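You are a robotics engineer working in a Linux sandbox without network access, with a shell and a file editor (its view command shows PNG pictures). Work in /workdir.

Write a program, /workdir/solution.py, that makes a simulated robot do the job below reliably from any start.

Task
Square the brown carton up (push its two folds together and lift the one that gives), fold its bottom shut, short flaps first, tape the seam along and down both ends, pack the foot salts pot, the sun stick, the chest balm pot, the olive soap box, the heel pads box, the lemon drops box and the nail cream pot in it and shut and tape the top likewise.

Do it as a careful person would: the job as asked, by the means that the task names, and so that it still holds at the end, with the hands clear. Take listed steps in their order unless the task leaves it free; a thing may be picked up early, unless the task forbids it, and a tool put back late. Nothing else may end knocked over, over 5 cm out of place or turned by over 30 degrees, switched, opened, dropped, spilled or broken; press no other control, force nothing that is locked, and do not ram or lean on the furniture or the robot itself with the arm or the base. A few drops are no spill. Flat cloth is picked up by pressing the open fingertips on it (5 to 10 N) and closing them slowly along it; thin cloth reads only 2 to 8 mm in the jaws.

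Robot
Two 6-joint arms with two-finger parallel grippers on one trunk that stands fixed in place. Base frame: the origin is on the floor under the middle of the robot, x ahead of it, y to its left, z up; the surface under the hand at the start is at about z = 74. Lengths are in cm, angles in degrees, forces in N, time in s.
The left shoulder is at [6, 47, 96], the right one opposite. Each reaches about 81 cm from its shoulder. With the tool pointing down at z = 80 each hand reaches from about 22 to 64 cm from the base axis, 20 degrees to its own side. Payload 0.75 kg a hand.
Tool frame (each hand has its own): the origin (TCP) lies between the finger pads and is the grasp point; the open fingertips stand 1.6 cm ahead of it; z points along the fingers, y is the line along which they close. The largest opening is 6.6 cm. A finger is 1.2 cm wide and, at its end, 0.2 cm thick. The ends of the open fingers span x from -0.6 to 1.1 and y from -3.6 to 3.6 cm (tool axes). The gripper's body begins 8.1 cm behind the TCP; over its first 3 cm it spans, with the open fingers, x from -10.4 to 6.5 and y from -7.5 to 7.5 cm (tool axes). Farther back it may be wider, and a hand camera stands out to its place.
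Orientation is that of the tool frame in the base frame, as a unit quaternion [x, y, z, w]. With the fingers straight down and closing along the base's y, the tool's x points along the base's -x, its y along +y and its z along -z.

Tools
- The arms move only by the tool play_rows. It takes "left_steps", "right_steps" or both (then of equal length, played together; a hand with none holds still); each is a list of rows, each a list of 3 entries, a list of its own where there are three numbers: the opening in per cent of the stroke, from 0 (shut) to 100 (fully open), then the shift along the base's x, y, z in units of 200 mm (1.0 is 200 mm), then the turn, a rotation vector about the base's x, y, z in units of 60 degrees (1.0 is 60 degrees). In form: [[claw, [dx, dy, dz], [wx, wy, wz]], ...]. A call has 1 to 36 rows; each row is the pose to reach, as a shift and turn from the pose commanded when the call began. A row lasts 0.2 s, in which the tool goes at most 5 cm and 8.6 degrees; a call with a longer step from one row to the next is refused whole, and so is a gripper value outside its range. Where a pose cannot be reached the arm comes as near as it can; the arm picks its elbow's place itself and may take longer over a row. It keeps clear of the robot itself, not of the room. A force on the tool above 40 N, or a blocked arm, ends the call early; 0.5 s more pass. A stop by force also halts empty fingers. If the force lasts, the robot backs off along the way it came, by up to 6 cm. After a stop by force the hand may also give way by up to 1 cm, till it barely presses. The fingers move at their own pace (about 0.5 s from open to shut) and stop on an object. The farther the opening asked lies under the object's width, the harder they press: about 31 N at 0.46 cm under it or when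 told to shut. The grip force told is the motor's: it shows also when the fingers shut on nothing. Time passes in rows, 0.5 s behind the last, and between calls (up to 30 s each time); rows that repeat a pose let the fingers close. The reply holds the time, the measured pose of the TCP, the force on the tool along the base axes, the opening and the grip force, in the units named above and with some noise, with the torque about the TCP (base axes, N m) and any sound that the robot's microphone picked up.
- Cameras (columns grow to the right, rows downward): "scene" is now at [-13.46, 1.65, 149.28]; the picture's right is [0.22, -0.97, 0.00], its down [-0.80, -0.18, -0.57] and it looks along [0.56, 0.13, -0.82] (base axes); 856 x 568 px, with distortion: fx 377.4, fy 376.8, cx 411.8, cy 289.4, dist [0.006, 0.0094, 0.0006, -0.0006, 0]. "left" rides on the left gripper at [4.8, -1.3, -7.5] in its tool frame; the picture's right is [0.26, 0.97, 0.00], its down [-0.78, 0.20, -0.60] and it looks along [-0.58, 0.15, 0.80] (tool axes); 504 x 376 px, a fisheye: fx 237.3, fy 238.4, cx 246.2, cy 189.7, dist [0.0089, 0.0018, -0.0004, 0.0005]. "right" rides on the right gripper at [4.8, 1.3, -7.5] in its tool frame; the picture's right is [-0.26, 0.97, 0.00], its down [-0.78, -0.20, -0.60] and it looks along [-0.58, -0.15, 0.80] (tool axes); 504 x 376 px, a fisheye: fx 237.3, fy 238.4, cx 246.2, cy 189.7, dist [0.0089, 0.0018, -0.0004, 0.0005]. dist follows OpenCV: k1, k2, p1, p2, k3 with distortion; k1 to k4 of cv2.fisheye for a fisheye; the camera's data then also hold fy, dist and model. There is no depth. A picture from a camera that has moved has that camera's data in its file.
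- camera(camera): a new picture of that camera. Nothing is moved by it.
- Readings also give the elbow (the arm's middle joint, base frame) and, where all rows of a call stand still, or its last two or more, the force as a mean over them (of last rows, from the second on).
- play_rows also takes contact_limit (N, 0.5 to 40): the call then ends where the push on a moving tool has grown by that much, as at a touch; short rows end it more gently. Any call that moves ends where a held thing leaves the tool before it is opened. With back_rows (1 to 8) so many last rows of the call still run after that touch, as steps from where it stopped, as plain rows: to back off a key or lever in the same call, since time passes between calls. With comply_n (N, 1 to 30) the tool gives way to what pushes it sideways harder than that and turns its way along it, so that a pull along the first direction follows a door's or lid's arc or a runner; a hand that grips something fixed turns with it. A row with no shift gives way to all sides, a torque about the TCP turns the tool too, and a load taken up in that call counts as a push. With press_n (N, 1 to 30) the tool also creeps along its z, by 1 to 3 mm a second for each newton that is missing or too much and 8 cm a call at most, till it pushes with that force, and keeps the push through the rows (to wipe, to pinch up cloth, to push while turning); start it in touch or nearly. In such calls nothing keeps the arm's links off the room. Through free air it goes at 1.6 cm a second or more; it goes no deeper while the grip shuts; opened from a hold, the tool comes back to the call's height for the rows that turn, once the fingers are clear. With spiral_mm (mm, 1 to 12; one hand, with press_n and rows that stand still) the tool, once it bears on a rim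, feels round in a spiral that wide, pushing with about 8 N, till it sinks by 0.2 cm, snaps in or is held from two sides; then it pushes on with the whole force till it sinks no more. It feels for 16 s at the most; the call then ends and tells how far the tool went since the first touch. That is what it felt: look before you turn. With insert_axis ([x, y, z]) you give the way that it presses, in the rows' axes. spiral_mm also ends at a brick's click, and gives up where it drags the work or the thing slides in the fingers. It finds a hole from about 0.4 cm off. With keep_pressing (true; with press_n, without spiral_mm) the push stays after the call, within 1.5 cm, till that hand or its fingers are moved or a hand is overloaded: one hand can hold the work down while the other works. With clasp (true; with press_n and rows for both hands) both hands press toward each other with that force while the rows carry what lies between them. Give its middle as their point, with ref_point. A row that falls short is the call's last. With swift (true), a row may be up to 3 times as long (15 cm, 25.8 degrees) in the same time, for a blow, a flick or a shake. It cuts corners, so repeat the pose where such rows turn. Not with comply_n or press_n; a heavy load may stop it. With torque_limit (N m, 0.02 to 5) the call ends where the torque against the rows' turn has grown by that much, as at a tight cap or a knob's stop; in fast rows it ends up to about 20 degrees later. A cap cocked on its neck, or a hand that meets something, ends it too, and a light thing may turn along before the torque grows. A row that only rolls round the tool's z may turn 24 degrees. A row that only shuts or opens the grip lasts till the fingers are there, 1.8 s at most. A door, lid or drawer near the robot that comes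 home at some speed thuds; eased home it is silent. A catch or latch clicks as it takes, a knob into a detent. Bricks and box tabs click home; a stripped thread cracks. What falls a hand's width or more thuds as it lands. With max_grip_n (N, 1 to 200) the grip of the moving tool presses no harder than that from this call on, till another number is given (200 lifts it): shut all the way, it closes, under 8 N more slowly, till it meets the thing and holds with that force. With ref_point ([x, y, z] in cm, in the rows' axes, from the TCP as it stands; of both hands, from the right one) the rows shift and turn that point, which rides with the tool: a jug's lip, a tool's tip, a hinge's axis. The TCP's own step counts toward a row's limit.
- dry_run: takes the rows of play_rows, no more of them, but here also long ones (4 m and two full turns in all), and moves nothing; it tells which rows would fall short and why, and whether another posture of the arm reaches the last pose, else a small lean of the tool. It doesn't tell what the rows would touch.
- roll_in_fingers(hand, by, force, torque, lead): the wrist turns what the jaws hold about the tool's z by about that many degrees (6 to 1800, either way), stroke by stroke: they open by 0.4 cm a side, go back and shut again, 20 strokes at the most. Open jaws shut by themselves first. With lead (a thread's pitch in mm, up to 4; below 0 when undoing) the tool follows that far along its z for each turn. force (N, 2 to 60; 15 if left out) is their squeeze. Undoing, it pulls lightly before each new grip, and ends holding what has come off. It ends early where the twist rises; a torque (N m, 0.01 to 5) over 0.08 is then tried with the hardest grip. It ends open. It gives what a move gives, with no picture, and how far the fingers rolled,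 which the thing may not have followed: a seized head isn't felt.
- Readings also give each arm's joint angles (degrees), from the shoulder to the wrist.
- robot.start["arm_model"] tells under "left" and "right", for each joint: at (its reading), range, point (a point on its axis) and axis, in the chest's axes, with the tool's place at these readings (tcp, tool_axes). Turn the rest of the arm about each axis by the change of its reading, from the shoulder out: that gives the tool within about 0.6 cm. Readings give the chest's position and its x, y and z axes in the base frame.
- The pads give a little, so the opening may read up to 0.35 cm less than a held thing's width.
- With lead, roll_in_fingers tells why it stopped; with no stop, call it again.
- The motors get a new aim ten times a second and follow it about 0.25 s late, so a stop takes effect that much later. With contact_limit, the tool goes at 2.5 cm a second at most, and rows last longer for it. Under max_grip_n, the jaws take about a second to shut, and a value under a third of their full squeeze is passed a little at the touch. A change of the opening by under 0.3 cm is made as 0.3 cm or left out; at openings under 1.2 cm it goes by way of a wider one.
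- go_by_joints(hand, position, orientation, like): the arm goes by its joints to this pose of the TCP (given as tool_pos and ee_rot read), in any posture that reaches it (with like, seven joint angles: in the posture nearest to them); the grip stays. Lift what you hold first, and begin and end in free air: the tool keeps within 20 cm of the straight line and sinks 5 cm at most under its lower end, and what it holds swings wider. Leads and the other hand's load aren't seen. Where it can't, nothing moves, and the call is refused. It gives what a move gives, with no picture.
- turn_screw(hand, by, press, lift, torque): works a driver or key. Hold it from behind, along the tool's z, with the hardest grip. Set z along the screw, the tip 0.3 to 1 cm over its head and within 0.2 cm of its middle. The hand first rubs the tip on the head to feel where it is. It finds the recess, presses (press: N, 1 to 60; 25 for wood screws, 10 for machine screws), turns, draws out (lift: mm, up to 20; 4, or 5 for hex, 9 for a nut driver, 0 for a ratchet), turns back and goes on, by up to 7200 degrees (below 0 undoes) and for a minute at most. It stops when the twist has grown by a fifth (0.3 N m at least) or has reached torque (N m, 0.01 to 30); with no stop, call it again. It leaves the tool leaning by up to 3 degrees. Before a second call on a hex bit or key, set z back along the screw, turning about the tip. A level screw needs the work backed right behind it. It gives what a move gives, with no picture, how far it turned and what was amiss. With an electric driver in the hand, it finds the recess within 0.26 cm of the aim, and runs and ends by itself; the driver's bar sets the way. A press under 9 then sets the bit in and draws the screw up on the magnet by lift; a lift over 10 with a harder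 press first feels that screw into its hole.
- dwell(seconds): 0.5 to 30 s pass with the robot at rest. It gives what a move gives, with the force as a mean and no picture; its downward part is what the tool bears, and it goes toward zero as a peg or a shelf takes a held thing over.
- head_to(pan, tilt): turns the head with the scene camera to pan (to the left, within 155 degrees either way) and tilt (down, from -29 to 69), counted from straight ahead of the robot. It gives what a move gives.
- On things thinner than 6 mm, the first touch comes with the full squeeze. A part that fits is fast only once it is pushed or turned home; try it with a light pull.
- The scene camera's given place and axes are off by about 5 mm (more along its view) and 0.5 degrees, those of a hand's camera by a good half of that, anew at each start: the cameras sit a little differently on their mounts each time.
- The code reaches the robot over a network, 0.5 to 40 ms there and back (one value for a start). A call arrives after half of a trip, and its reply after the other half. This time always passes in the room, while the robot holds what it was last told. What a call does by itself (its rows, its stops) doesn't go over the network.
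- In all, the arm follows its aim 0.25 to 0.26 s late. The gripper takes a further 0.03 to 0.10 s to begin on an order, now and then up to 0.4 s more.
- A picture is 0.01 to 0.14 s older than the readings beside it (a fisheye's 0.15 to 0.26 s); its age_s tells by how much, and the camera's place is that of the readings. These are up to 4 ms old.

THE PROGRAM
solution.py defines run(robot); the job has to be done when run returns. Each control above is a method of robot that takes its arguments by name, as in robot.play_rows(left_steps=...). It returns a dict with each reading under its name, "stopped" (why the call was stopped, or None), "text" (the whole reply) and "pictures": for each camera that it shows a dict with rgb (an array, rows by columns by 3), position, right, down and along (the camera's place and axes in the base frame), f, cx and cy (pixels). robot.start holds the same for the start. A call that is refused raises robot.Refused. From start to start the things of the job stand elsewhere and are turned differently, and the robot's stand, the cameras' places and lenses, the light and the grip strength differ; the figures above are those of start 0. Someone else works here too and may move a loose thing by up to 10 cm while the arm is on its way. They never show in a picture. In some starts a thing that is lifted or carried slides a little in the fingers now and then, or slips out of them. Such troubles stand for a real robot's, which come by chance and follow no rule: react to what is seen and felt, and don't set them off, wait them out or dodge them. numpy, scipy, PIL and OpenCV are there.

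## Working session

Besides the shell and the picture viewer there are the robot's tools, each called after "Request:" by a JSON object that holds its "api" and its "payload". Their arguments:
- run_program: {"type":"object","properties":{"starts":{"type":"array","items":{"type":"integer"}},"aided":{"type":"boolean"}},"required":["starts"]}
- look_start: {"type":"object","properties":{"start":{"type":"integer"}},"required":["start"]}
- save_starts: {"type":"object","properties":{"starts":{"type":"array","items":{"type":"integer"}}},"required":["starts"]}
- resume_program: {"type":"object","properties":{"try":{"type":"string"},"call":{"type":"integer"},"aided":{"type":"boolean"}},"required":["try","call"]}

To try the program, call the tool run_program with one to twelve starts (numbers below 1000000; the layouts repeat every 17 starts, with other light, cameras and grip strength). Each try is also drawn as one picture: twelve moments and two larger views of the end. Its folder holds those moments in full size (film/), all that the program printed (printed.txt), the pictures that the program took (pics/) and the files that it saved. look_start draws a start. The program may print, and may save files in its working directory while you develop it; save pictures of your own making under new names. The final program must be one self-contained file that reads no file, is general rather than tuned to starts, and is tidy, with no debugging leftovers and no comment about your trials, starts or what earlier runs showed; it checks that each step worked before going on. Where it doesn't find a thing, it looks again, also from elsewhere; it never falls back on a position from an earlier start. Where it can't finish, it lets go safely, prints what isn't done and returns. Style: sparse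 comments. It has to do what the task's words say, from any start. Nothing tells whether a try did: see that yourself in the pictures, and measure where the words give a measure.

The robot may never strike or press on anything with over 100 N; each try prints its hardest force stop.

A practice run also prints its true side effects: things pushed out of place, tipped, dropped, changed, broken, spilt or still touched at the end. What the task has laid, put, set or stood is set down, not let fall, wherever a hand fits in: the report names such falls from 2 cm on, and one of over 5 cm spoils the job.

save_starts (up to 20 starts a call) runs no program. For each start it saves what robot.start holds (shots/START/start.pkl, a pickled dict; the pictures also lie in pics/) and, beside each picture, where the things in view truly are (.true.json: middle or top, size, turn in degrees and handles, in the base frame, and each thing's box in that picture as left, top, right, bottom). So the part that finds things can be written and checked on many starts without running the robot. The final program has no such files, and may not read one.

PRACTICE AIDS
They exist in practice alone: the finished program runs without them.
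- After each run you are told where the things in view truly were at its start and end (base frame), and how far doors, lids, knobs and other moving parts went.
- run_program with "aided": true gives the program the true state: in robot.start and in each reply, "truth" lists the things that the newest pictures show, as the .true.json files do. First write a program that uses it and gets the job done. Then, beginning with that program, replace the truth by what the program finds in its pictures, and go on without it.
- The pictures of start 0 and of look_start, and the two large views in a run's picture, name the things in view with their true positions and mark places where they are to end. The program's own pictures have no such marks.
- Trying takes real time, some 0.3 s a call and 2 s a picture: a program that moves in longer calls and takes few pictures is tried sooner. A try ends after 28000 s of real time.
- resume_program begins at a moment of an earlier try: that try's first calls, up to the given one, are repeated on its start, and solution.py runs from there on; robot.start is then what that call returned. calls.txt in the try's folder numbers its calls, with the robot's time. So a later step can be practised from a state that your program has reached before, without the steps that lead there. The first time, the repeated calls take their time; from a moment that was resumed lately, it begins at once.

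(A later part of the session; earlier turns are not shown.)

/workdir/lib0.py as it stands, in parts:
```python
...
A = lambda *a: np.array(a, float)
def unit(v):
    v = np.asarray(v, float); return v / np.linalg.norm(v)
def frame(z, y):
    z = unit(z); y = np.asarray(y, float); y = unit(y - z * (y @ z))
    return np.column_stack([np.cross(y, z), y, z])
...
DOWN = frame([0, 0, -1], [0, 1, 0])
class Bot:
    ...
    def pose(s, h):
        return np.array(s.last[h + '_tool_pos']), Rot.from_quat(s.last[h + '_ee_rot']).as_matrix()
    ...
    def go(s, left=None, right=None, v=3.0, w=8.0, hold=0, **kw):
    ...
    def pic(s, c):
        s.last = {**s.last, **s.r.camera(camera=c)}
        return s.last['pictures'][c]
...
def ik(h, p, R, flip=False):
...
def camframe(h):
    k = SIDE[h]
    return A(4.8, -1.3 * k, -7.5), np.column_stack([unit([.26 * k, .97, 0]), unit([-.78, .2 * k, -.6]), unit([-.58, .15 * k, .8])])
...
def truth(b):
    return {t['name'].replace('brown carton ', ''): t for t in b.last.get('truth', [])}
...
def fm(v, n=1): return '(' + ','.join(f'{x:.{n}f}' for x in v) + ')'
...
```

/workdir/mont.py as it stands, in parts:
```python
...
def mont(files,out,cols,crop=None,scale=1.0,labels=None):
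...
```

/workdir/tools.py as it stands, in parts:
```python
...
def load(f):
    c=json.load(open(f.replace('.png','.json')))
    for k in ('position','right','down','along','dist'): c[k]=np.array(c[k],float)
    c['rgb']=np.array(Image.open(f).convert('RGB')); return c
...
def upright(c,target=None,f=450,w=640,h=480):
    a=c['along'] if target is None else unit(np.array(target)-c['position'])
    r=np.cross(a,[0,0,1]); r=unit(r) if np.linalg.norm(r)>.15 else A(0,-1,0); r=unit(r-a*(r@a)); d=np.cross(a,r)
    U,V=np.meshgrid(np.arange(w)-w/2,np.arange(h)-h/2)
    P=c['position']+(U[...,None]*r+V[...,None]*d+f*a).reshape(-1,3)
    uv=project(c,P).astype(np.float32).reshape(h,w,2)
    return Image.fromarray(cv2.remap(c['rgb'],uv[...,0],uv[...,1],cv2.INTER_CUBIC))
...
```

```bash
cd /workdir; ls; cat lib0.py; echo ------; cat e1.py; echo ------; cat tools.py; cat sv.py; cat mont.py
```

```text
e1.py
kin.py
lib0.py
mont.py
pics
runs
shots
solution.py
start0
sv.py
tools.py
v
import numpy as np, cv2, math, pickle
from scipy.spatial.transform import Rotation as Rot
np.set_printoptions(precision=2, suppress=True, linewidth=160)
A = lambda *a: np.array(a, float)
def unit(v):
    v = np.asarray(v, float); return v / np.linalg.norm(v)
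def frame(z, y):
    z = unit(z); y = np.asarray(y, float); y = unit(y - z * (y @ z))
    return np.column_stack([np.cross(y, z), y, z])
def rot(axis, deg):
    return Rot.from_rotvec(unit(axis) * math.radians(deg)).as_matrix()
DOWN = frame([0, 0, -1], [0, 1, 0])
class Bot:
    def __init__(s, robot):
        s.r = robot; s.last = robot.start
        s.cmd = {h: s.pose(h) for h in ('left', 'right')}
        s.grip = {h: min(100, s.last[h + '_opening'] / 6.59 * 100) for h in ('left', 'right')}
    def pose(s, h):
        return np.array(s.last[h + '_tool_pos']), Rot.from_quat(s.last[h + '_ee_rot']).as_matrix()
    def path(s, h, way, v, w):
        p, R = s.cmd[h]; g = s.grip[h]; out = []
        for q, Q, gg in way:
            q = p if q is None else np.asarray(q, float); Q = R if Q is None else Q; gg = g if gg is None else gg
            rv = Rot.from_matrix(Q @ R.T).as_rotvec()
            n = max(1, math.ceil(np.linalg.norm(q - p) / v - 1e-6), math.ceil(math.degrees(np.linalg.norm(rv)) / w - 1e-6))
            for i in range(1, n + 1):
                out.append((p + (q - p) * i / n, Rot.from_rotvec(rv * i / n).as_matrix() @ R, gg))
            p, R, g = q, Q, gg
        return out
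    def go(s, left=None, right=None, v=3.0, w=8.0, hold=0, **kw):
        P = {h: s.path(h, way, v, w) for h, way in (('left', left), ('right', right)) if way}
        n = max(len(x) for x in P.values()) + hold
        for h in P: P[h] += [P[h][-1]] * (n - len(P[h]))
        for k in range(0, n, 36):
            args = {}
            for h in P:
                p0, R0 = s.cmd[h]
                args[h + '_steps'] = [[float(g), ((p - p0) / 20).tolist(), (Rot.from_matrix(R @ R0.T).as_rotvec() / math.radians(60)).tolist()] for p, R, g in P[h][k:k + 36]]
            s.last = s.r.play_rows(**args, **kw)
            for h in P:
                p, R, g = P[h][k:k + 36][-1]
                s.cmd[h] = (p, R); s.grip[h] = g
            with open('log.pkl', 'ab') as f: pickle.dump((dict(s.cmd), {k: v for k, v in s.last.items() if k not in ('pictures', 'text')}), f)
            if s.last['stopped']:
                print('STOP', s.last['stopped'][:90])
                for h in SIDE: s.cmd[h] = s.pose(h)
                break
        return s.last
    def pic(s, c):
        s.last = {**s.last, **s.r.camera(camera=c)}
        return s.last['pictures'][c]
SIDE = {'left': 1, 'right': -1}
def Ry(a): return rot([0, 1, 0], a)
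def Rz(a): return rot([0, 0, 1], a)
def Rx(a): return rot([1, 0, 0], a)
def ik(h, p, R, flip=False):
    w = np.asarray(p, float) - 20 * R[:, 2] - A(6, 47 * SIDE[h], 96)
    q0 = math.degrees(math.atan2(w[1], w[0])); r = math.hypot(w[0], w[1]); d = np.linalg.norm(w)
    L1, L2 = 30.585, 30.0
    c = (d * d - L1 * L1 - L2 * L2) / (2 * L1 * L2)
    if c > 1: return None
    e = math.acos(max(-1, c))
    a = math.atan2(r, w[2]) - math.atan2(L2 * math.sin(e), L1 + L2 * math.cos(e))
    q1 = math.degrees(a) - 11.22; q2 = math.degrees(e) + 11.22
    M = (Rz(q0) @ Ry(q1 + q2)).T @ R
    q4 = math.degrees(math.acos(np.clip(M[2, 2], -1, 1)))
    q3 = math.degrees(math.atan2(M[1, 2], M[0, 2])); q5 = math.degrees(math.atan2(M[2, 1], -M[2, 0]))
    if flip: q3, q4, q5 = (q3 + 360) % 360 - 180, -q4, (q5 + 360) % 360 - 180
    k = -SIDE[h]
    return A(k * q0, q1, q2, k * q3, q4, k * q5)
LO = A(-175, -104, 2, -175, -105, -175); HI = A(175, 70, 178, 175, 126, 175)
def margin(q):
    return -99 if q is None else min((q - LO).min(), (HI - q).min(), q[2] - 14)
def camframe(h):
    k = SIDE[h]
    return A(4.8, -1.3 * k, -7.5), np.column_stack([unit([.26 * k, .97, 0]), unit([-.78, .2 * k, -.6]), unit([-.58, .15 * k, .8])])
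def project(c, P):
    P = np.atleast_2d(np.asarray(P, float)) - c['position']
    x, y, z = P @ c['right'], P @ c['down'], P @ c['along']
    k = c['dist']
    if c['model'] == 'fisheye':
        r = np.hypot(x, y) + 1e-9; t = np.arctan2(r, z); t2 = t * t
        s = t * (1 + t2 * (k[0] + t2 * (k[1] + t2 * (k[2] + t2 * k[3])))) / r
        u, v = x * s, y * s
    else:
        x, y = x / z, y / z; r2 = x * x + y * y
        s = 1 + r2 * (k[0] + r2 * (k[1] + r2 * k[4]))
        u = x * s + 2 * k[2] * x * y + k[3] * (r2 + 2 * x * x); v = y * s + k[2] * (r2 + 2 * y * y) + 2 * k[3] * x * y
    return np.stack([c['f'] * u + c['cx'], c['fy'] * v + c['cy']], -1)
def rays(c, uv):
    uv = np.atleast_2d(np.asarray(uv, float)).reshape(-1, 1, 2)
    K = np.array([[c['f'], 0, c['cx']], [0, c['fy'], c['cy']], [0, 0, 1]])
    if c['model'] == 'fisheye': n = cv2.fisheye.undistortPoints(uv, K, np.asarray(c['dist'], float))[:, 0]
    else: n = cv2.undistortPoints(uv, K, np.asarray(c['dist'], float))[:, 0]
    d = n[:, :1] * c['right'] + n[:, 1:] * c['down'] + c['along']
    return d / np.linalg.norm(d, axis=1, keepdims=True)
def on_z(c, uv, z):
    d = rays(c, uv)
    return c['position'] + d * ((z - c['position'][2]) / d[:, 2:3])
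def truth(b):
    return {t['name'].replace('brown carton ', ''): t for t in b.last.get('truth', [])}
def ang(b):
    T = truth(b)
    for n in ('left wall', 'right wall'):
        if n in T: return T[n]['now']
    return 180 - T['back wall']['now'] if 'back wall' in T else -1
def fm(v, n=1): return '(' + ','.join(f'{x:.{n}f}' for x in v) + ')'
def say(b, tag='', hs=('left', 'right')):
    L = b.last; s = f"[{tag}] t{L['time_s']}"
    for h in hs:
        s += f" {h[0]}:d{fm(b.pose(h)[0]-b.cmd[h][0])} F{fm(L[h+'_ft_force'],0)} o{L[h+'_opening']:.1f}"
    T = truth(b)
    s += f' | a={ang(b):.0f} ' + ' '.join(f"{''.join(w[0] for w in n.split()[:2])}={t['now']:.0f}" for n, t in sorted(T.items()) if 'flap' in n and abs(t['now']) > 1.5)
    if 'brown carton' in T: t = T['brown carton']; s += f" C{t['centre']} y{t['yaw']} t{t['tilt']}"
    for k in L:
        if 'sound' in k or 'hear' in k: s += f' {k}:{L[k]}'
    print(s)
def fk(h, q):
    k = -SIDE[h]
    R0 = Rz(k * q[0]); R1 = R0 @ Ry(q[1]); R2 = R1 @ Ry(q[2]); R3 = R2 @ Rz(k * q[3]); R4 = R3 @ Ry(q[4]); R5 = R4 @ Rz(k * q[5])
    s = A(6, 47 * SIDE[h], 96); e = s + R1 @ A(5.955, 0, 30); w = e + 30 * R2[:, 2]; p = w + 20 * R5[:, 2]
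    ax = [k * R0[:, 2], R0[:, 1], R0[:, 1], k * R2[:, 2], R3[:, 1], k * R4[:, 2]]
    J = np.array([np.r_[np.cross(a, p - o) / 100, a] for a, o in zip(ax, (s, s, e, w, w, w))]).T
    return p, R5, J, e, w
------
import time
def tcp(tip,R): return np.array(tip)-1.6*R[:,2]
def run(robot):
    b=Bot(robot); b.pic('scene'); t0=time.time()
    GR=1.15/.066; b.grip={'left':3,'right':GR}
    RR=Rx(36)@DOWN
    cx=41.2; yb=-23.5
    def arc(a,r=15): t=math.radians(a); return tcp([cx,yb-r*math.cos(t),75.2+r*math.sin(t)],RR)
    for hold in (1,20):
        b.go(right=[(arc(130,13.7),RR,GR)],v=1); say(b,'at',('right',))
        b.last=robot.dwell(seconds=hold)
        b.go(right=[(arc(a,14.3),RR,GR) for a in (125,110,100,90)],v=1); say(b,'back',('right',))
        b.go(right=[(arc(88,17),RR,GR),(arc(70,19),RR,GR)],v=1); say(b,hold,('right',))
        b.last=robot.dwell(seconds=3); say(b,hold,('right',))
        b.go(right=[(arc(55,16),RR,0),(arc(60,13),RR,0)]+[(arc(a,13),RR,0) for a in (70,80,90,100,110,120)],v=1); GR=0
    print(time.time()-t0)
------
from lib0 import *
from mont import *
import json,glob
def load(f):
    c=json.load(open(f.replace('.png','.json')))
    for k in ('position','right','down','along','dist'): c[k]=np.array(c[k],float)
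    c['rgb']=np.array(Image.open(f).convert('RGB')); return c
def ortho(c,x0,x1,y0,y1,z,ppc=10):
    xs=x1-np.arange(int((x1-x0)*ppc))/ppc; ys=y1-np.arange(int((y1-y0)*ppc))/ppc
    X,Y=np.meshgrid(xs,ys,indexing='ij')
    uv=project(c,np.stack([X.ravel(),Y.ravel(),np.full(X.size,z)],1)).astype(np.float32).reshape(*X.shape,2)
    return cv2.remap(c['rgb'],uv[...,0],uv[...,1],cv2.INTER_CUBIC)
def upright(c,target=None,f=450,w=640,h=480):
    a=c['along'] if target is None else unit(np.array(target)-c['position'])
    r=np.cross(a,[0,0,1]); r=unit(r) if np.linalg.norm(r)>.15 else A(0,-1,0); r=unit(r-a*(r@a)); d=np.cross(a,r)
    U,V=np.meshgrid(np.arange(w)-w/2,np.arange(h)-h/2)
    P=c['position']+(U[...,None]*r+V[...,None]*d+f*a).reshape(-1,3)
    uv=project(c,P).astype(np.float32).reshape(h,w,2)
    return Image.fromarray(cv2.remap(c['rgb'],uv[...,0],uv[...,1],cv2.INTER_CUBIC))
def lastrun(): return sorted(glob.glob('runs/*'))[-1]
def readlog(run):
    out=[]
    with open(run+'/log.pkl','rb') as f:
        while True:
            try: out.append(pickle.load(f))
            except EOFError: return out
import sys
from tools import *
# sv.py [run] [first] [count] [step]
run=sys.argv[1] if len(sys.argv)>1 and sys.argv[1]!='-' else lastrun()
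if not run.startswith('runs'): run=glob.glob(f'runs/{int(run):03d}_*')[0]
sel=eval('slice('+sys.argv[2].replace(':',',')+')') if len(sys.argv)>2 else slice(1,None)
f=float(sys.argv[3]) if len(sys.argv)>3 else 620
fs=sorted(glob.glob(run+'/pics/*scene.png'),key=lambda s:int(s.split('/')[-1].split('_')[0]))[sel]
mont([upright(load(x),[41,-6,86],f=f,w=480,h=340) for x in fs],'v/a.png',3 if len(fs)>4 else 2,labels=[x.split('/')[-1] for x in fs])
import sys
from PIL import Image, ImageDraw
def mont(files,out,cols,crop=None,scale=1.0,labels=None):
    ims=[]
    for i,f in enumerate(files):
        im=Image.open(f).convert('RGB') if isinstance(f,str) else f
        if crop: im=im.crop(crop)
        if scale!=1: im=im.resize((int(im.width*scale),int(im.height*scale)),Image.LANCZOS)
        d=ImageDraw.Draw(im); d.text((3,3),str(labels[i] if labels else (f if isinstance(f,str) else i))[-40:],fill=(255,255,0))
        ims.append(im)
    w=max(i.width for i in ims);h=max(i.height for i in ims)
    rows=(len(ims)+cols-1)//cols
    M=Image.new('RGB',(w*cols,h*rows))
    for i,im in enumerate(ims): M.paste(im,((i%cols)*w,(i//cols)*h))
    M.save(out)
```

```bash
cd /workdir; cat runs/017_start3/calls.txt; cat runs/017_start3/printed.txt | tail -50; cat shots/3/*scene*.true.json 2>/dev/null | head -100; ls shots/3 shots/3/pics
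```

```text
1 1.1 s head_to
2 3.2 s play_rows
3 3.2 s camera
4 5.1 s play_rows
5 6.8 s play_rows
6 8.7 s play_rows
7 9.6 s play_rows
8 11.6 s play_rows
9 12.7 s play_rows
10 13.6 s play_rows
11 14.5 s play_rows
12 14.5 s camera
13 15.7 s play_rows
14 17.0 s play_rows
15 18.1 s play_rows
16 19.2 s play_rows
17 20.2 s play_rows
18 21.1 s play_rows
19 22.0 s play_rows
20 22.0 s camera
21 22.8 s play_rows
22 25.5 s play_rows
23 25.5 s camera
24 26.8 s play_rows
25 28.1 s play_rows
26 28.2 s camera
27 29.1 s play_rows
28 30.6 s dwell
29 33.6 s play_rows
30 35.9 s play_rows
31 39.4 s dwell
32 45.5 s play_rows
33 46.6 s play_rows
34 67.2 s dwell
35 70.1 s play_rows
36 72.4 s play_rows
37 75.9 s dwell
38 82.0 s play_rows
[at] t29.1 r:d(0.3,-0.2,0.1) F(-7,-5,12) o1.2 | a=135  C[41.3, -13.9, 75.1] y-90.0 t0
[back] t33.6 r:d(0.3,1.1,0.1) F(4,5,8) o1.2 | a=105  C[41.3, -14.7, 75.1] y-90.0 t0
[1] t35.9 r:d(0.5,0.0,-1.0) F(9,1,-3) o1.1 | a=89  C[41.3, -14.7, 75.1] y-90.0 t0
[1] t39.4 r:d(0.4,-0.0,-0.9) F(7,1,-2) o1.1 | a=89  C[41.3, -14.7, 75.1] y-90.0 t0
[at] t46.6 r:d(-0.2,-0.5,-0.7) F(-6,-5,2) o0.0 | a=102  C[41.5, -5.8, 75.1] y-90.0 t0
[back] t70.1 r:d(0.3,-0.1,-1.2) F(9,3,-4) o0.0 | a=83  C[41.5, -5.6, 75.1] y-90.0 t0
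[20] t72.4 r:d(0.3,-0.0,-1.0) F(9,2,-2) o0.0 | a=83  C[41.5, -5.6, 75.1] y-90.0 t0
[20] t75.9 r:d(0.2,-0.1,-0.9) F(8,2,-3) o0.0 | a=83  C[41.5, -5.6, 75.1] y-90.0 t0
60.24708151817322
shots/3:
pics
start.pkl

shots/3/pics:
000_left.json
000_left.png
000_left.true.json
000_right.json
000_right.png
000_right.true.json
000_scene.json
000_scene.png
000_scene.true.json
```

View /workdir/start0/pics/000_scene.png

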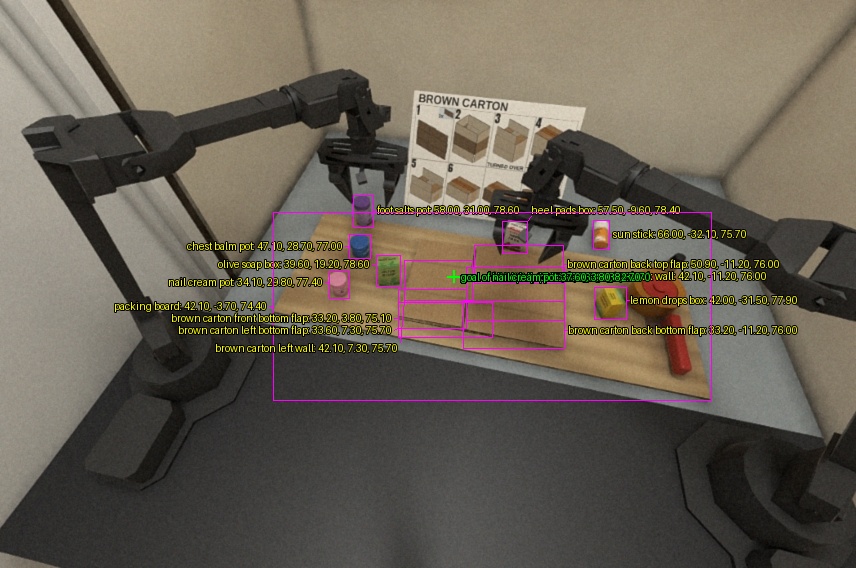

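```bash
cd /workdir; python3 -c "
import json
T=json.load(open('shots/3/pics/000_scene.true.json'))
for t in (T if isinstance(T,list) else T.get('things',T)): print(t)
"; ls v runs; ls runs/017_start3 runs/017_start3/film
```

```text
{'name': 'foot salts pot', 'centre': [63.8, 16.5, 77.7], 'size': [4.6, 4.6, 7.5], 'yaw': -75.0, 'tilt': 0, 'foot_top_z': [74.0, 81.5], 'box': [350, 210, 367, 235]}
{'name': 'brown carton inside', 'top': [36.1, 1.3, 82.7], 'size': [20.8, 13.8], 'yaw': -88.0}
{'name': 'sun stick', 'centre': [45.9, -31.3, 78.8], 'size': [3.6, 3.6, 7.8], 'yaw': -70.0, 'tilt': 0, 'foot_top_z': [74.9, 82.7], 'box': [512, 252, 531, 279]}
{'name': 'chest balm pot', 'centre': [45.6, 22.1, 77.0], 'size': [5.0, 5.0, 4.2], 'yaw': -33.0, 'tilt': 0, 'foot_top_z': [74.9, 79.1], 'box': [323, 258, 343, 280]}
{'name': 'olive soap box', 'centre': [37.2, 29.0, 78.6], 'size': [5.0, 3.0, 7.5], 'yaw': -160.0, 'tilt': 0, 'foot_top_z': [74.9, 82.4], 'box': [290, 272, 312, 306]}
{'name': 'heel pads box', 'centre': [58.2, -21.8, 78.4], 'size': [5.0, 2.8, 7.0], 'yaw': 118.0, 'tilt': 0, 'foot_top_z': [74.9, 81.9], 'box': [473, 223, 490, 249]}
{'name': 'lemon drops box', 'centre': [31.8, -27.7, 77.9], 'size': [4.5, 3.2, 6.0], 'yaw': 34.0, 'tilt': 0, 'foot_top_z': [74.9, 80.9], 'box': [504, 294, 531, 324]}
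{'name': 'nail cream pot', 'centre': [31.4, 22.3, 77.4], 'size': [4.2, 4.2, 5.0], 'yaw': 12.0, 'tilt': 0, 'foot_top_z': [74.9, 79.9], 'box': [314, 299, 334, 322]}
{'name': 'brown carton back bottom flap', 'centre': [32.2, -13.8, 76.0], 'handles': [[29.3, -17.5, 76.0]], 'moves': 'turns', 'axis': [0.03, -1.0, 0.0], 'pivot': [36.0, -13.7, 76.0], 'now': 0.0, 'shut_open': [90.0, 0.0], 'box': [421, 299, 506, 326]}
{'name': 'brown carton back wall', 'centre': [41.1, -13.5, 76.0], 'moves': 'turns', 'axis': [-1.0, -0.03, 0.0], 'pivot': [41.4, -24.5, 75.8], 'now': 178.0, 'shut_open': [90.0, 0.0], 'box': [418, 270, 501, 302]}
{'name': 'packing board', 'centre': [40.8, -6.1, 74.4], 'size': [94.0, 34.0, 0.9], 'yaw': -88.0, 'tilt': 0, 'foot_top_z': [74.0, 74.9], 'box': [248, 242, 619, 348]}
{'name': 'brown carton front bottom flap', 'centre': [31.7, 1.2, 75.1], 'handles': [[28.6, 4.6, 75.1]], 'moves': 'turns', 'axis': [-0.03, 1.0, 0.0], 'pivot': [35.5, 1.3, 75.1], 'now': 0.0, 'shut_open': [90.0, 0.0], 'box': [365, 302, 447, 328]}
{'name': 'brown carton back top flap', 'centre': [50.0, -13.3, 76.0], 'handles': [[52.9, -13.2, 76.0]], 'moves': 'turns', 'axis': [-0.03, 1.0, 0.0], 'pivot': [46.1, -13.4, 76.0], 'now': 0.0, 'shut_open': [90.0, 0.0], 'box': [419, 251, 493, 271]}
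{'name': 'brown carton left bottom flap', 'centre': [32.0, 4.7, 75.7], 'handles': [[29.1, 2.2, 75.8]], 'moves': 'turns', 'axis': [0.03, -1.0, 0.03], 'pivot': [35.8, 4.8, 75.7], 'now': 0.0, 'shut_open': [90.0, 0.0], 'box': [365, 299, 420, 327]}
{'name': 'brown carton left wall', 'centre': [40.5, 4.9, 75.7], 'moves': 'turns', 'axis': [-1.0, -0.03, 0.0], 'pivot': [40.7, -2.5, 75.8], 'now': 2.0, 'shut_open': [90.0, 0.0], 'box': [365, 272, 420, 302]}
{'name': 'brown carton front top flap', 'centre': [49.5, 1.7, 75.1], 'handles': [[52.5, 1.8, 75.1]], 'moves': 'turns', 'axis': [0.03, -1.0, 0.0], 'pivot': [45.7, 1.6, 75.1], 'now': 0.0, 'shut_open': [90.0, 0.0], 'box': [417, 254, 420, 272]}
runs:
002_start0
003_start0
004_start0
005_start0
006_start3
007_start3
008_start3
009_start3
010_start3
011_start3
012_start3
013_start3
014_start3
015_start3
016_start3
017_start3

v:
a.png
b.png
c.png
runs/017_start3:
calls.txt
film
film.png
log.pkl
pics
printed.txt
solution.py

runs/017_start3/film:
00_27s.png
01_28s.png
02_28s.png
03_34s.png
04_39s.png
05_46s.png
06_46s.png
07_67s.png
08_72s.png
09_82s.png
10_82s.png
11_82s.png
```

```bash
cd /workdir; python3 -c "
import json,glob
for s in range(17):
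  for f in sorted(glob.glob(f'shots/{s}/pics/*.true.json')):
    T=json.load(open(f))
    for t in (T if isinstance(T,list) else T.get('things',T)):
        if 'tape' in t['name'] or 'gun' in t['name']: print(s,f[-15:],t)
"; grep -h -i "gun\|tape" runs/00*/printed.txt | head -5; cat > k1.py <<'E'
from lib0 import *
def gunpose(roller,t,lean,gu=-20.,gv=3.3,beta=0,flip=False):
    t=unit(t); l=math.radians(lean); z=A(0,0,1)
    u=-(z*math.cos(l)+t*math.sin(l)); v=z*math.sin(l)-t*math.cos(l); w=np.cross(u,v)
    b=math.radians(beta)
    tz=-w*math.cos(b)+u*math.sin(b)
    R=frame(tz,-v if flip else v)
    return np.array(roller)+u*gu+v*gv+tz*1.2,R
for flip in (False,True):
  for lean in (-40,0,40,80):
    for x in (52,30):
        p,R=gunpose([x,-8,94],[-1,0,0],lean,flip=flip)
        print(flip,lean,x,p,ik('right',p,R),ik('right',p,R,True))
E
python3 k1.py
```

```text
[{'name': 'brown carton', 'centre': [42.1, 3.8, 75.1], 'size': [22.0, 10.1, 0.4], 'yaw': -90.0, 'tilt': 0, 'foot_top_z': [74.9, 75.2]}, {'name': 'foot salts pot', 'centre': [58.0, 31.0, 78.6], 'size': [4.6, 4.6, 7.5], 'yaw': 7.0, 'tilt': 0, 'foot_top_z': [74.9, 82.4]}, {'name': 'brown carton inside', 'top': [37.6, 3.8, 82.7], 'size': [20.8, 13.8], 'yaw': -90.0}, {'name': 'sun stick', 'centre': [66.0, -32.1, 75.7], 'size': [3.6, 3.6, 7.8], 'yaw': -95.0, 'tilt': 89, 'foot_top_z': [73.1, 78.3]}, {'name': 'chest balm pot', 'centre': [47.1, 28.7, 77.0], 'size': [5.0, 5.0, 4.2], 'yaw': 162.0, 'tilt': 0, 'foot_top_z': [74.9, 79.1]}, {'name': 'olive soap box', 'centre': [39.6, 19.2, 78.6], 'size': [5.0, 3.0, 7.5], 'yaw': -70.0, 'tilt': 0, 'foot_top_z': [74.9, 82.4]}, {'name': 'heel pads box', 'centre': [57.5, -9.6, 78.4], 'size': [5.0, 2.8, 7.0], 'yaw': -106.0, 'tilt': 0, 'foot_top_z': [74.9, 81.9]}, {'name': 'lemon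 drops box', 'centre': [42.0, -31.5, 77.9], 'size': [4.5, 3.2, 6.0], 'yaw': 17.0, 'tilt': 0, 'foot_top_z': [74.9, 80.9]}, {'name': 'nail cream pot', 'centre': [34.1, 29.8, 77.4], 'size': [4.2, 4.2, 5.0], 'yaw': 127.0, 'tilt': 0, 'foot_top_z': [74.9, 79.9]}, {'name': 'red tape gun', 'centre': [43.4, -42.7, 77.8], 'size': [30.7, 12.5, 5.8], 'yaw': 0.0, 'tilt': 0, 'foot_top_z': [74.9, 80.7], 'handles': [[34.0, -44.4, 77.8]]}, {'name': 'brown carton left bottom flap', 'centre': [33.6, 7.3, 75.7], 'handles': [[30.6, 4.9, 75.8]], 'moves': 'turns', 'axis': [0.0, -1.0, 0.03], 'pivot': [37.4, 7.3, 75.7], 'now': 0.0, 'shut_open': [90.0, 0.0]}, {'name': 'brown carton left wall', 'centre': [42.1, 7.3, 75.7], 'moves': 'turns', 'axis': [-1.0, 0.0, 0.0], 'pivot': [42.1, -0.2, 75.8], 'now': 2.0, 'shut_open': [90.0, 0.0]}, {'name': 'brown carton back bottom flap', 'centre': [33.2, -11.2, 76.0], 'handles': [[30.2, -14.8, 76.0]], 'moves': 'turns', 'axis': [0.0, -1.0, 0.0], 'pivot': [37.0, -11.2, 76.0], 'now': 0.0, 'shut_open': [90.0, 0.0]}, {'name': 'brown carton back wall', 'centre': [42.1, -11.2, 76.0], 'moves': 'turns', 'axis': [-1.0, 0.0, 0.0], 'pivot': [42.0, -22.2, 75.8], 'now': 178.0, 'shut_open': [90.0, 0.0]}, {'name': 'brown carton left top flap', 'centre': [50.6, 7.3, 75.7], 'handles': [[53.5, 7.3, 75.7]], 'moves': 'turns', 'axis': [0.0, 1.0, -0.03], 'pivot': [46.7, 7.3, 75.7], 'now': 0.0, 'shut_open': [90.0, 0.0]}, {'name': 'brown carton front bottom flap', 'centre': [33.2, 3.8, 75.1], 'handles': [[30.2, 7.3, 75.1]], 'moves': 'turns', 'axis': [0.0, 1.0, 0.0], 'pivot': [37.0, 3.8, 75.1], 'now': 0.0, 'shut_open': [90.0, 0.0]}]
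False -40 52 [ 67.38  -6.8  107.2 ] None None
False -40 30 [ 45.38  -6.8  107.2 ] [ 27.15  23.96  93.42 103.27  66.09  99.8 ] [ 27.15  23.96  93.42 -76.73 -66.09 -80.2 ]
False 0 52 [ 55.3  -6.8 114. ] [22.28 38.49 54.9  91.39 67.76 86.33] [ 22.28  38.49  54.9  -88.61 -67.76 -93.67]
False 0 30 [ 33.3  -6.8 114. ] [ 36.5    0.9  112.47 106.36  56.91  61.73] [  36.5     0.9   112.47  -73.64  -56.91 -118.27]
False 40 52 [ 41.67  -6.8  111.44] [ 29.52  14.97  98.61 102.76  63.15  23.36] [  29.52   14.97   98.61  -77.24  -63.15 -156.64]
False 40 30 [ 19.67  -6.8  111.44] [ 55.91 -14.08 134.31 126.64  44.31   3.89] [  55.91  -14.08  134.31  -53.36  -44.31 -176.11]
False 80 52 [ 32.88  -6.8  100.72] [ 36.93  15.68 123.06 119.47  66.66 -44.96] [ 36.93  15.68 123.06 -60.53 -66.66 135.04]
False 80 30 [ 10.88  -6.8  100.72] [ 76.43  -1.96 150.05 164.12  59.07 -71.68] [ 76.43  -1.96 150.05 -15.88 -59.07 108.32]
True -40 52 [ 67.38  -6.8  107.2 ] None None
True -40 30 [ 45.38  -6.8  107.2 ] [ 27.15  23.96  93.42 103.27  66.09 -80.2 ] [ 27.15  23.96  93.42 -76.73 -66.09  99.8 ]
True 0 52 [ 55.3  -6.8 114. ] [ 22.28  38.49  54.9   91.39  67.76 -93.67] [ 22.28  38.49  54.9  -88.61 -67.76  86.33]
True 0 30 [ 33.3  -6.8 114. ] [  36.5     0.9   112.47  106.36   56.91 -118.27] [ 36.5    0.9  112.47 -73.64 -56.91  61.73]
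True 40 52 [ 41.67  -6.8  111.44] [  29.52   14.97   98.61  102.76   63.15 -156.64] [ 29.52  14.97  98.61 -77.24 -63.15  23.36]
True 40 30 [ 19.67  -6.8  111.44] [  55.91  -14.08  134.31  126.64   44.31 -176.11] [ 55.91 -14.08 134.31 -53.36 -44.31   3.89]
True 80 52 [ 32.88  -6.8  100.72] [ 36.93  15.68 123.06 119.47  66.66 135.04] [ 36.93  15.68 123.06 -60.53 -66.66 -44.96]
True 80 30 [ 10.88  -6.8  100.72] [ 76.43  -1.96 150.05 164.12  59.07 108.32] [ 76.43  -1.96 150.05 -15.88 -59.07 -71.68]
```

```bash
cd /workdir; cat >> lib0.py <<'E'
def tcp(tip,R): return np.array(tip,float)-1.6*R[:,2]
def lookat(h,eye,target,up=(0,0,1)):
    cp,C=camframe(h); a=unit(np.array(target,float)-eye); r=unit(np.cross(a,up)); W=np.column_stack([r,np.cross(a,r),a])
    U,_,Vt=np.linalg.svd(W@C.T); R=U@Vt
    return np.array(eye,float)-R@cp,R
def gunsay(b,tag):
    T=truth(b)
    s=f"[{tag}] t{b.last['time_s']} d{fm(b.pose('right')[0]-b.cmd['right'][0])} F{fm(b.last['right_ft_force'],0)} M{fm(b.last['right_wrist_torque'],2)} o{b.last['right_opening']:.2f} g{b.last['right_grip_force']:.0f}"
    for n,t in T.items():
        if 'tape' in n: s+=' '+str({k:v for k,v in t.items() if k not in('box',)})
    print(s)
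E
cat > e1.py <<'E'
def gunpose(roller,t,lean,gu=-20.,gv=3.3,depth=0.8):
    t=unit(t); l=math.radians(lean); z=A(0,0,1)
    u=-(z*math.cos(l)+t*math.sin(l)); v=z*math.sin(l)-t*math.cos(l); w=np.cross(u,v)
    return np.array(roller)+u*gu+v*gv-w*depth,frame(-w,v)
def run(robot):
    b=Bot(robot); robot.head_to(pan=-10,tilt=50)
    b.go(right=[([37.5,-44.4,92],DOWN,80)],v=4); b.pic('scene'); gunsay(b,'above')
    b.go(right=[([37.5,-44.4,77.0],DOWN,80)],v=2); 
    e=b.pose('right')[0]-b.cmd['right'][0]; b.go(right=[(b.cmd['right'][0]-e*0.8,DOWN,80)],v=2); gunsay(b,'down'); print(b.pose('right')[0])
    b.go(right=[(None,None,0)],hold=4); gunsay(b,'shut'); b.pic('right')
    b.go(right=[([37.5,-44.4,84],DOWN,0)],v=1,hold=3); b.pic('scene'); gunsay(b,'lift'); b.pic('right')
    b.go(right=[([37.5,-35,104],DOWN,0)],v=3)
    p,R=gunpose([48,-12,86],[-1,0,0],0)
    b.go(right=[(p,R,0)],v=3,w=6,hold=3); b.pic('scene'); gunsay(b,'up'); b.pic('right')
    p,R=lookat('left',A(42,14,86),[44,-12,82]); print(p,ik('left',p,R))
    p,R=lookat('left',A(42,14,88),[44,-12,82],up=(0,0,-1)); print(p,ik('left',p,R))
    print(b.last['text'])
E
cat lib0.py e1.py > solution.py
```

```text
(no output)
```

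Request:
{"api": "run_program", "payload": {"starts": [0], "aided": true}}

```text
start 0: the program ran to its end; ended at 18 s after 14 calls; force stops 0; side effects: pk gun is still touched; pk gun does not stay where it was left; picture: runs/018_start0/film.png
truly, at the start (base frame, cm): brown carton middle [42.1, 3.8, 75.1], turned -90.0 degrees; foot salts pot middle [58.0, 31.0, 78.6], turned 7.0 degrees; brown carton inside top [37.6, 3.8, 82.7], turned -90.0 degrees; sun stick middle [66.0, -32.1, 75.7], turned -95.0 degrees; chest balm pot middle [47.1, 28.7, 77.0], turned 162.0 degrees; olive soap box middle [39.6, 19.2, 78.6], turned -70.0 degrees; heel pads box middle [57.5, -9.6, 78.4], turned -106.0 degrees; lemon drops box middle [42.0, -31.5, 77.9], turned 17.0 degrees; nail cream pot middle [34.1, 29.8, 77.4], turned 127.0 degrees; brown carton back bottom flap middle [33.2, -11.2, 76.0], turned to 0.0 degrees (shut 90.0, open 0.0); brown carton back wall middle [42.1, -11.2, 76.0], turned to 178.0 degrees (shut 90.0, open 0.0); packing board middle [42.1, -3.7, 74.4], turned -90.0 degrees; brown carton front bottom flap middle [33.2, 3.8, 75.1], turned to 0.0 degrees (shut 90.0, open 0.0); brown carton left bottom flap middle [33.6, 7.3, 75.7], turned to 0.0 degrees (shut 90.0, open 0.0); brown carton back top flap middle [50.9, -11.2, 76.0], turned to 0.0 degrees (shut 90.0, open 0.0); brown carton left wall middle [42.1, 7.3, 75.7], turned to 2.0 degrees (shut 90.0, open 0.0)
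truly, at the end (base frame, cm): brown carton middle [42.1, 3.8, 75.1], turned -90.0 degrees; foot salts pot middle [58.0, 31.0, 78.6], turned 7.0 degrees; brown carton inside top [37.6, 3.8, 82.7], turned -90.0 degrees; sun stick middle [66.0, -32.1, 75.7], turned -95.0 degrees; chest balm pot middle [47.1, 28.7, 77.0], turned 162.0 degrees; olive soap box middle [39.6, 19.2, 78.6], turned -70.0 degrees; heel pads box middle [57.5, -9.6, 78.4], turned -106.0 degrees; lemon drops box middle [42.0, -31.5, 77.9], turned 17.0 degrees; nail cream pot middle [34.1, 29.8, 77.4], turned 127.0 degrees; red tape gun middle [53.4, -8.6, 100.4], turned 92.0 degrees; brown carton left wall middle [42.1, 7.3, 75.7], turned to 2.0 degrees (shut 90.0, open 0.0); brown carton left bottom flap middle [33.6, 7.3, 75.7], turned to 0.0 degrees (shut 90.0, open 0.0); brown carton back top flap middle [50.9, -11.2, 76.0], turned to 0.0 degrees (shut 90.0, open 0.0); brown carton back wall middle [42.1, -11.2, 76.0], turned to 178.0 degrees (shut 90.0, open 0.0); brown carton left top flap middle [50.6, 7.3, 75.7], turned to 0.0 degrees (shut 90.0, open 0.0); brown carton front bottom flap middle [33.2, 3.8, 75.1], turned to 0.0 degrees (shut 90.0, open 0.0)
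truly, parts that move: brown carton back bottom flap turns from 90 (shut) to 0 (open) degrees: 0 at the start, 0 to 0 on the way, 0 at the end; brown carton back wall turns from 90 (shut) to 0 (open) degrees: 178 at the start, 178 to 178 on the way, 178 at the end; brown carton front bottom flap turns from 90 (shut) to 0 (open) degrees: 0 at the start, 0 to 0 on the way, 0 at the end; brown carton left bottom flap turns from 90 (shut) to 0 (open) degrees: 0 at the start, 0 to 0 on the way, 0 at the end; brown carton back top flap turns from 90 (shut) to 0 (open) degrees: 0 at the start, 0 to 0 on the way, 0 at the end; brown carton left wall turns from 90 (shut) to 0 (open) degrees: 2 at the start, 2 to 2 on the way, 2 at the end; brown carton left top flap turns from 90 (shut) to 0 (open) degrees: 0 at the start, 0 to 0 on the way, 0 at the end; brown carton front top flap turns from 90 (shut) to 0 (open) degrees: 0 at the start, 0 to 0 on the way, 0 at the end
[above] t3.8 d(-0.2,0.2,0.5) F(6,0,2) M(-0.06,0.19,0.06) o5.30 g0 {'name': 'red tape gun', 'centre': [43.4, -42.7, 77.8], 'size': [30.7, 12.5, 5.8], 'yaw': 0.0, 'tilt': 0, 'foot_top_z': [74.9, 80.7], 'handles': [[34.0, -44.4, 77.8]]}
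[down] t6.7 d(0.1,0.2,0.8) F(3,0,3) M(-0.09,0.25,0.04) o5.30 g0 {'name': 'red tape gun', 'centre': [43.4, -42.7, 77.8], 'size': [30.7, 12.5, 5.8], 'yaw': 0.0, 'tilt': 0, 'foot_top_z': [74.9, 80.7], 'handles': [[34.0, -44.4, 77.8]]}
[ 37.54 -44.33  77.12]
[shut] t8.4 d(0.1,0.2,0.7) F(2,0,9) M(-0.01,0.22,0.04) o2.22 g31 {'name': 'red tape gun', 'centre': [43.4, -42.6, 77.8], 'size': [30.7, 12.5, 5.8], 'yaw': -1.0, 'tilt': 0, 'foot_top_z': [74.9, 80.7], 'handles': [[34.0, -44.2, 77.8]]}
[lift] t11.1 d(-0.9,0.1,-0.2) F(0,-0,-10) M(-0.03,-0.02,-0.09) o2.18 g30 {'name': 'red tape gun', 'centre': [42.7, -42.8, 82.4], 'size': [30.7, 12.5, 5.8], 'yaw': -4.0, 'tilt': 19, 'foot_top_z': [74.7, 90.2], 'handles': [[33.8, -44.0, 85.4]]}
[up] t18.4 d(0.0,0.0,-0.5) F(2,0,-1) M(-0.20,0.02,0.25) o2.18 g29 {'name': 'red tape gun', 'centre': [53.4, -8.6, 100.4], 'size': [30.7, 12.5, 5.8], 'yaw': 92.0, 'tilt': 126, 'foot_top_z': [85.8, 114.9], 'handles': [[51.9, -14.0, 108.1]]}
[42.65  5.07 85.14] [ 34.59  66.02  88.22 135.78 100.48   5.38]
[42.7   5.39 85.49] [ 38.8   32.84  92.2   51.84  36.86 -99.33]
taken
```

```bash
cd /workdir; ls runs/018_start0/pics | grep png; python3 -c "
from tools import *
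r='runs/018_start0/pics/'
fs=sorted(glob.glob(r+'*.png'))
sc=[f for f in fs if 'scene' in f][1:]; rr=[f for f in fs if 'right' in f][1:]
mont([upright(load(sc[0]),[44,-42,80],f=1000,w=504,h=376),upright(load(sc[1]),[44,-42,82],f=1000,w=504,h=376),upright(load(sc[2]),[50,-10,100],f=700,w=504,h=376)]+rr,'v/a.png',3)"
```

```text
000_left.png
000_right.png
000_scene.png
003_scene.png
007_right.png
010_scene.png
011_right.png
015_scene.png
016_right.png
```

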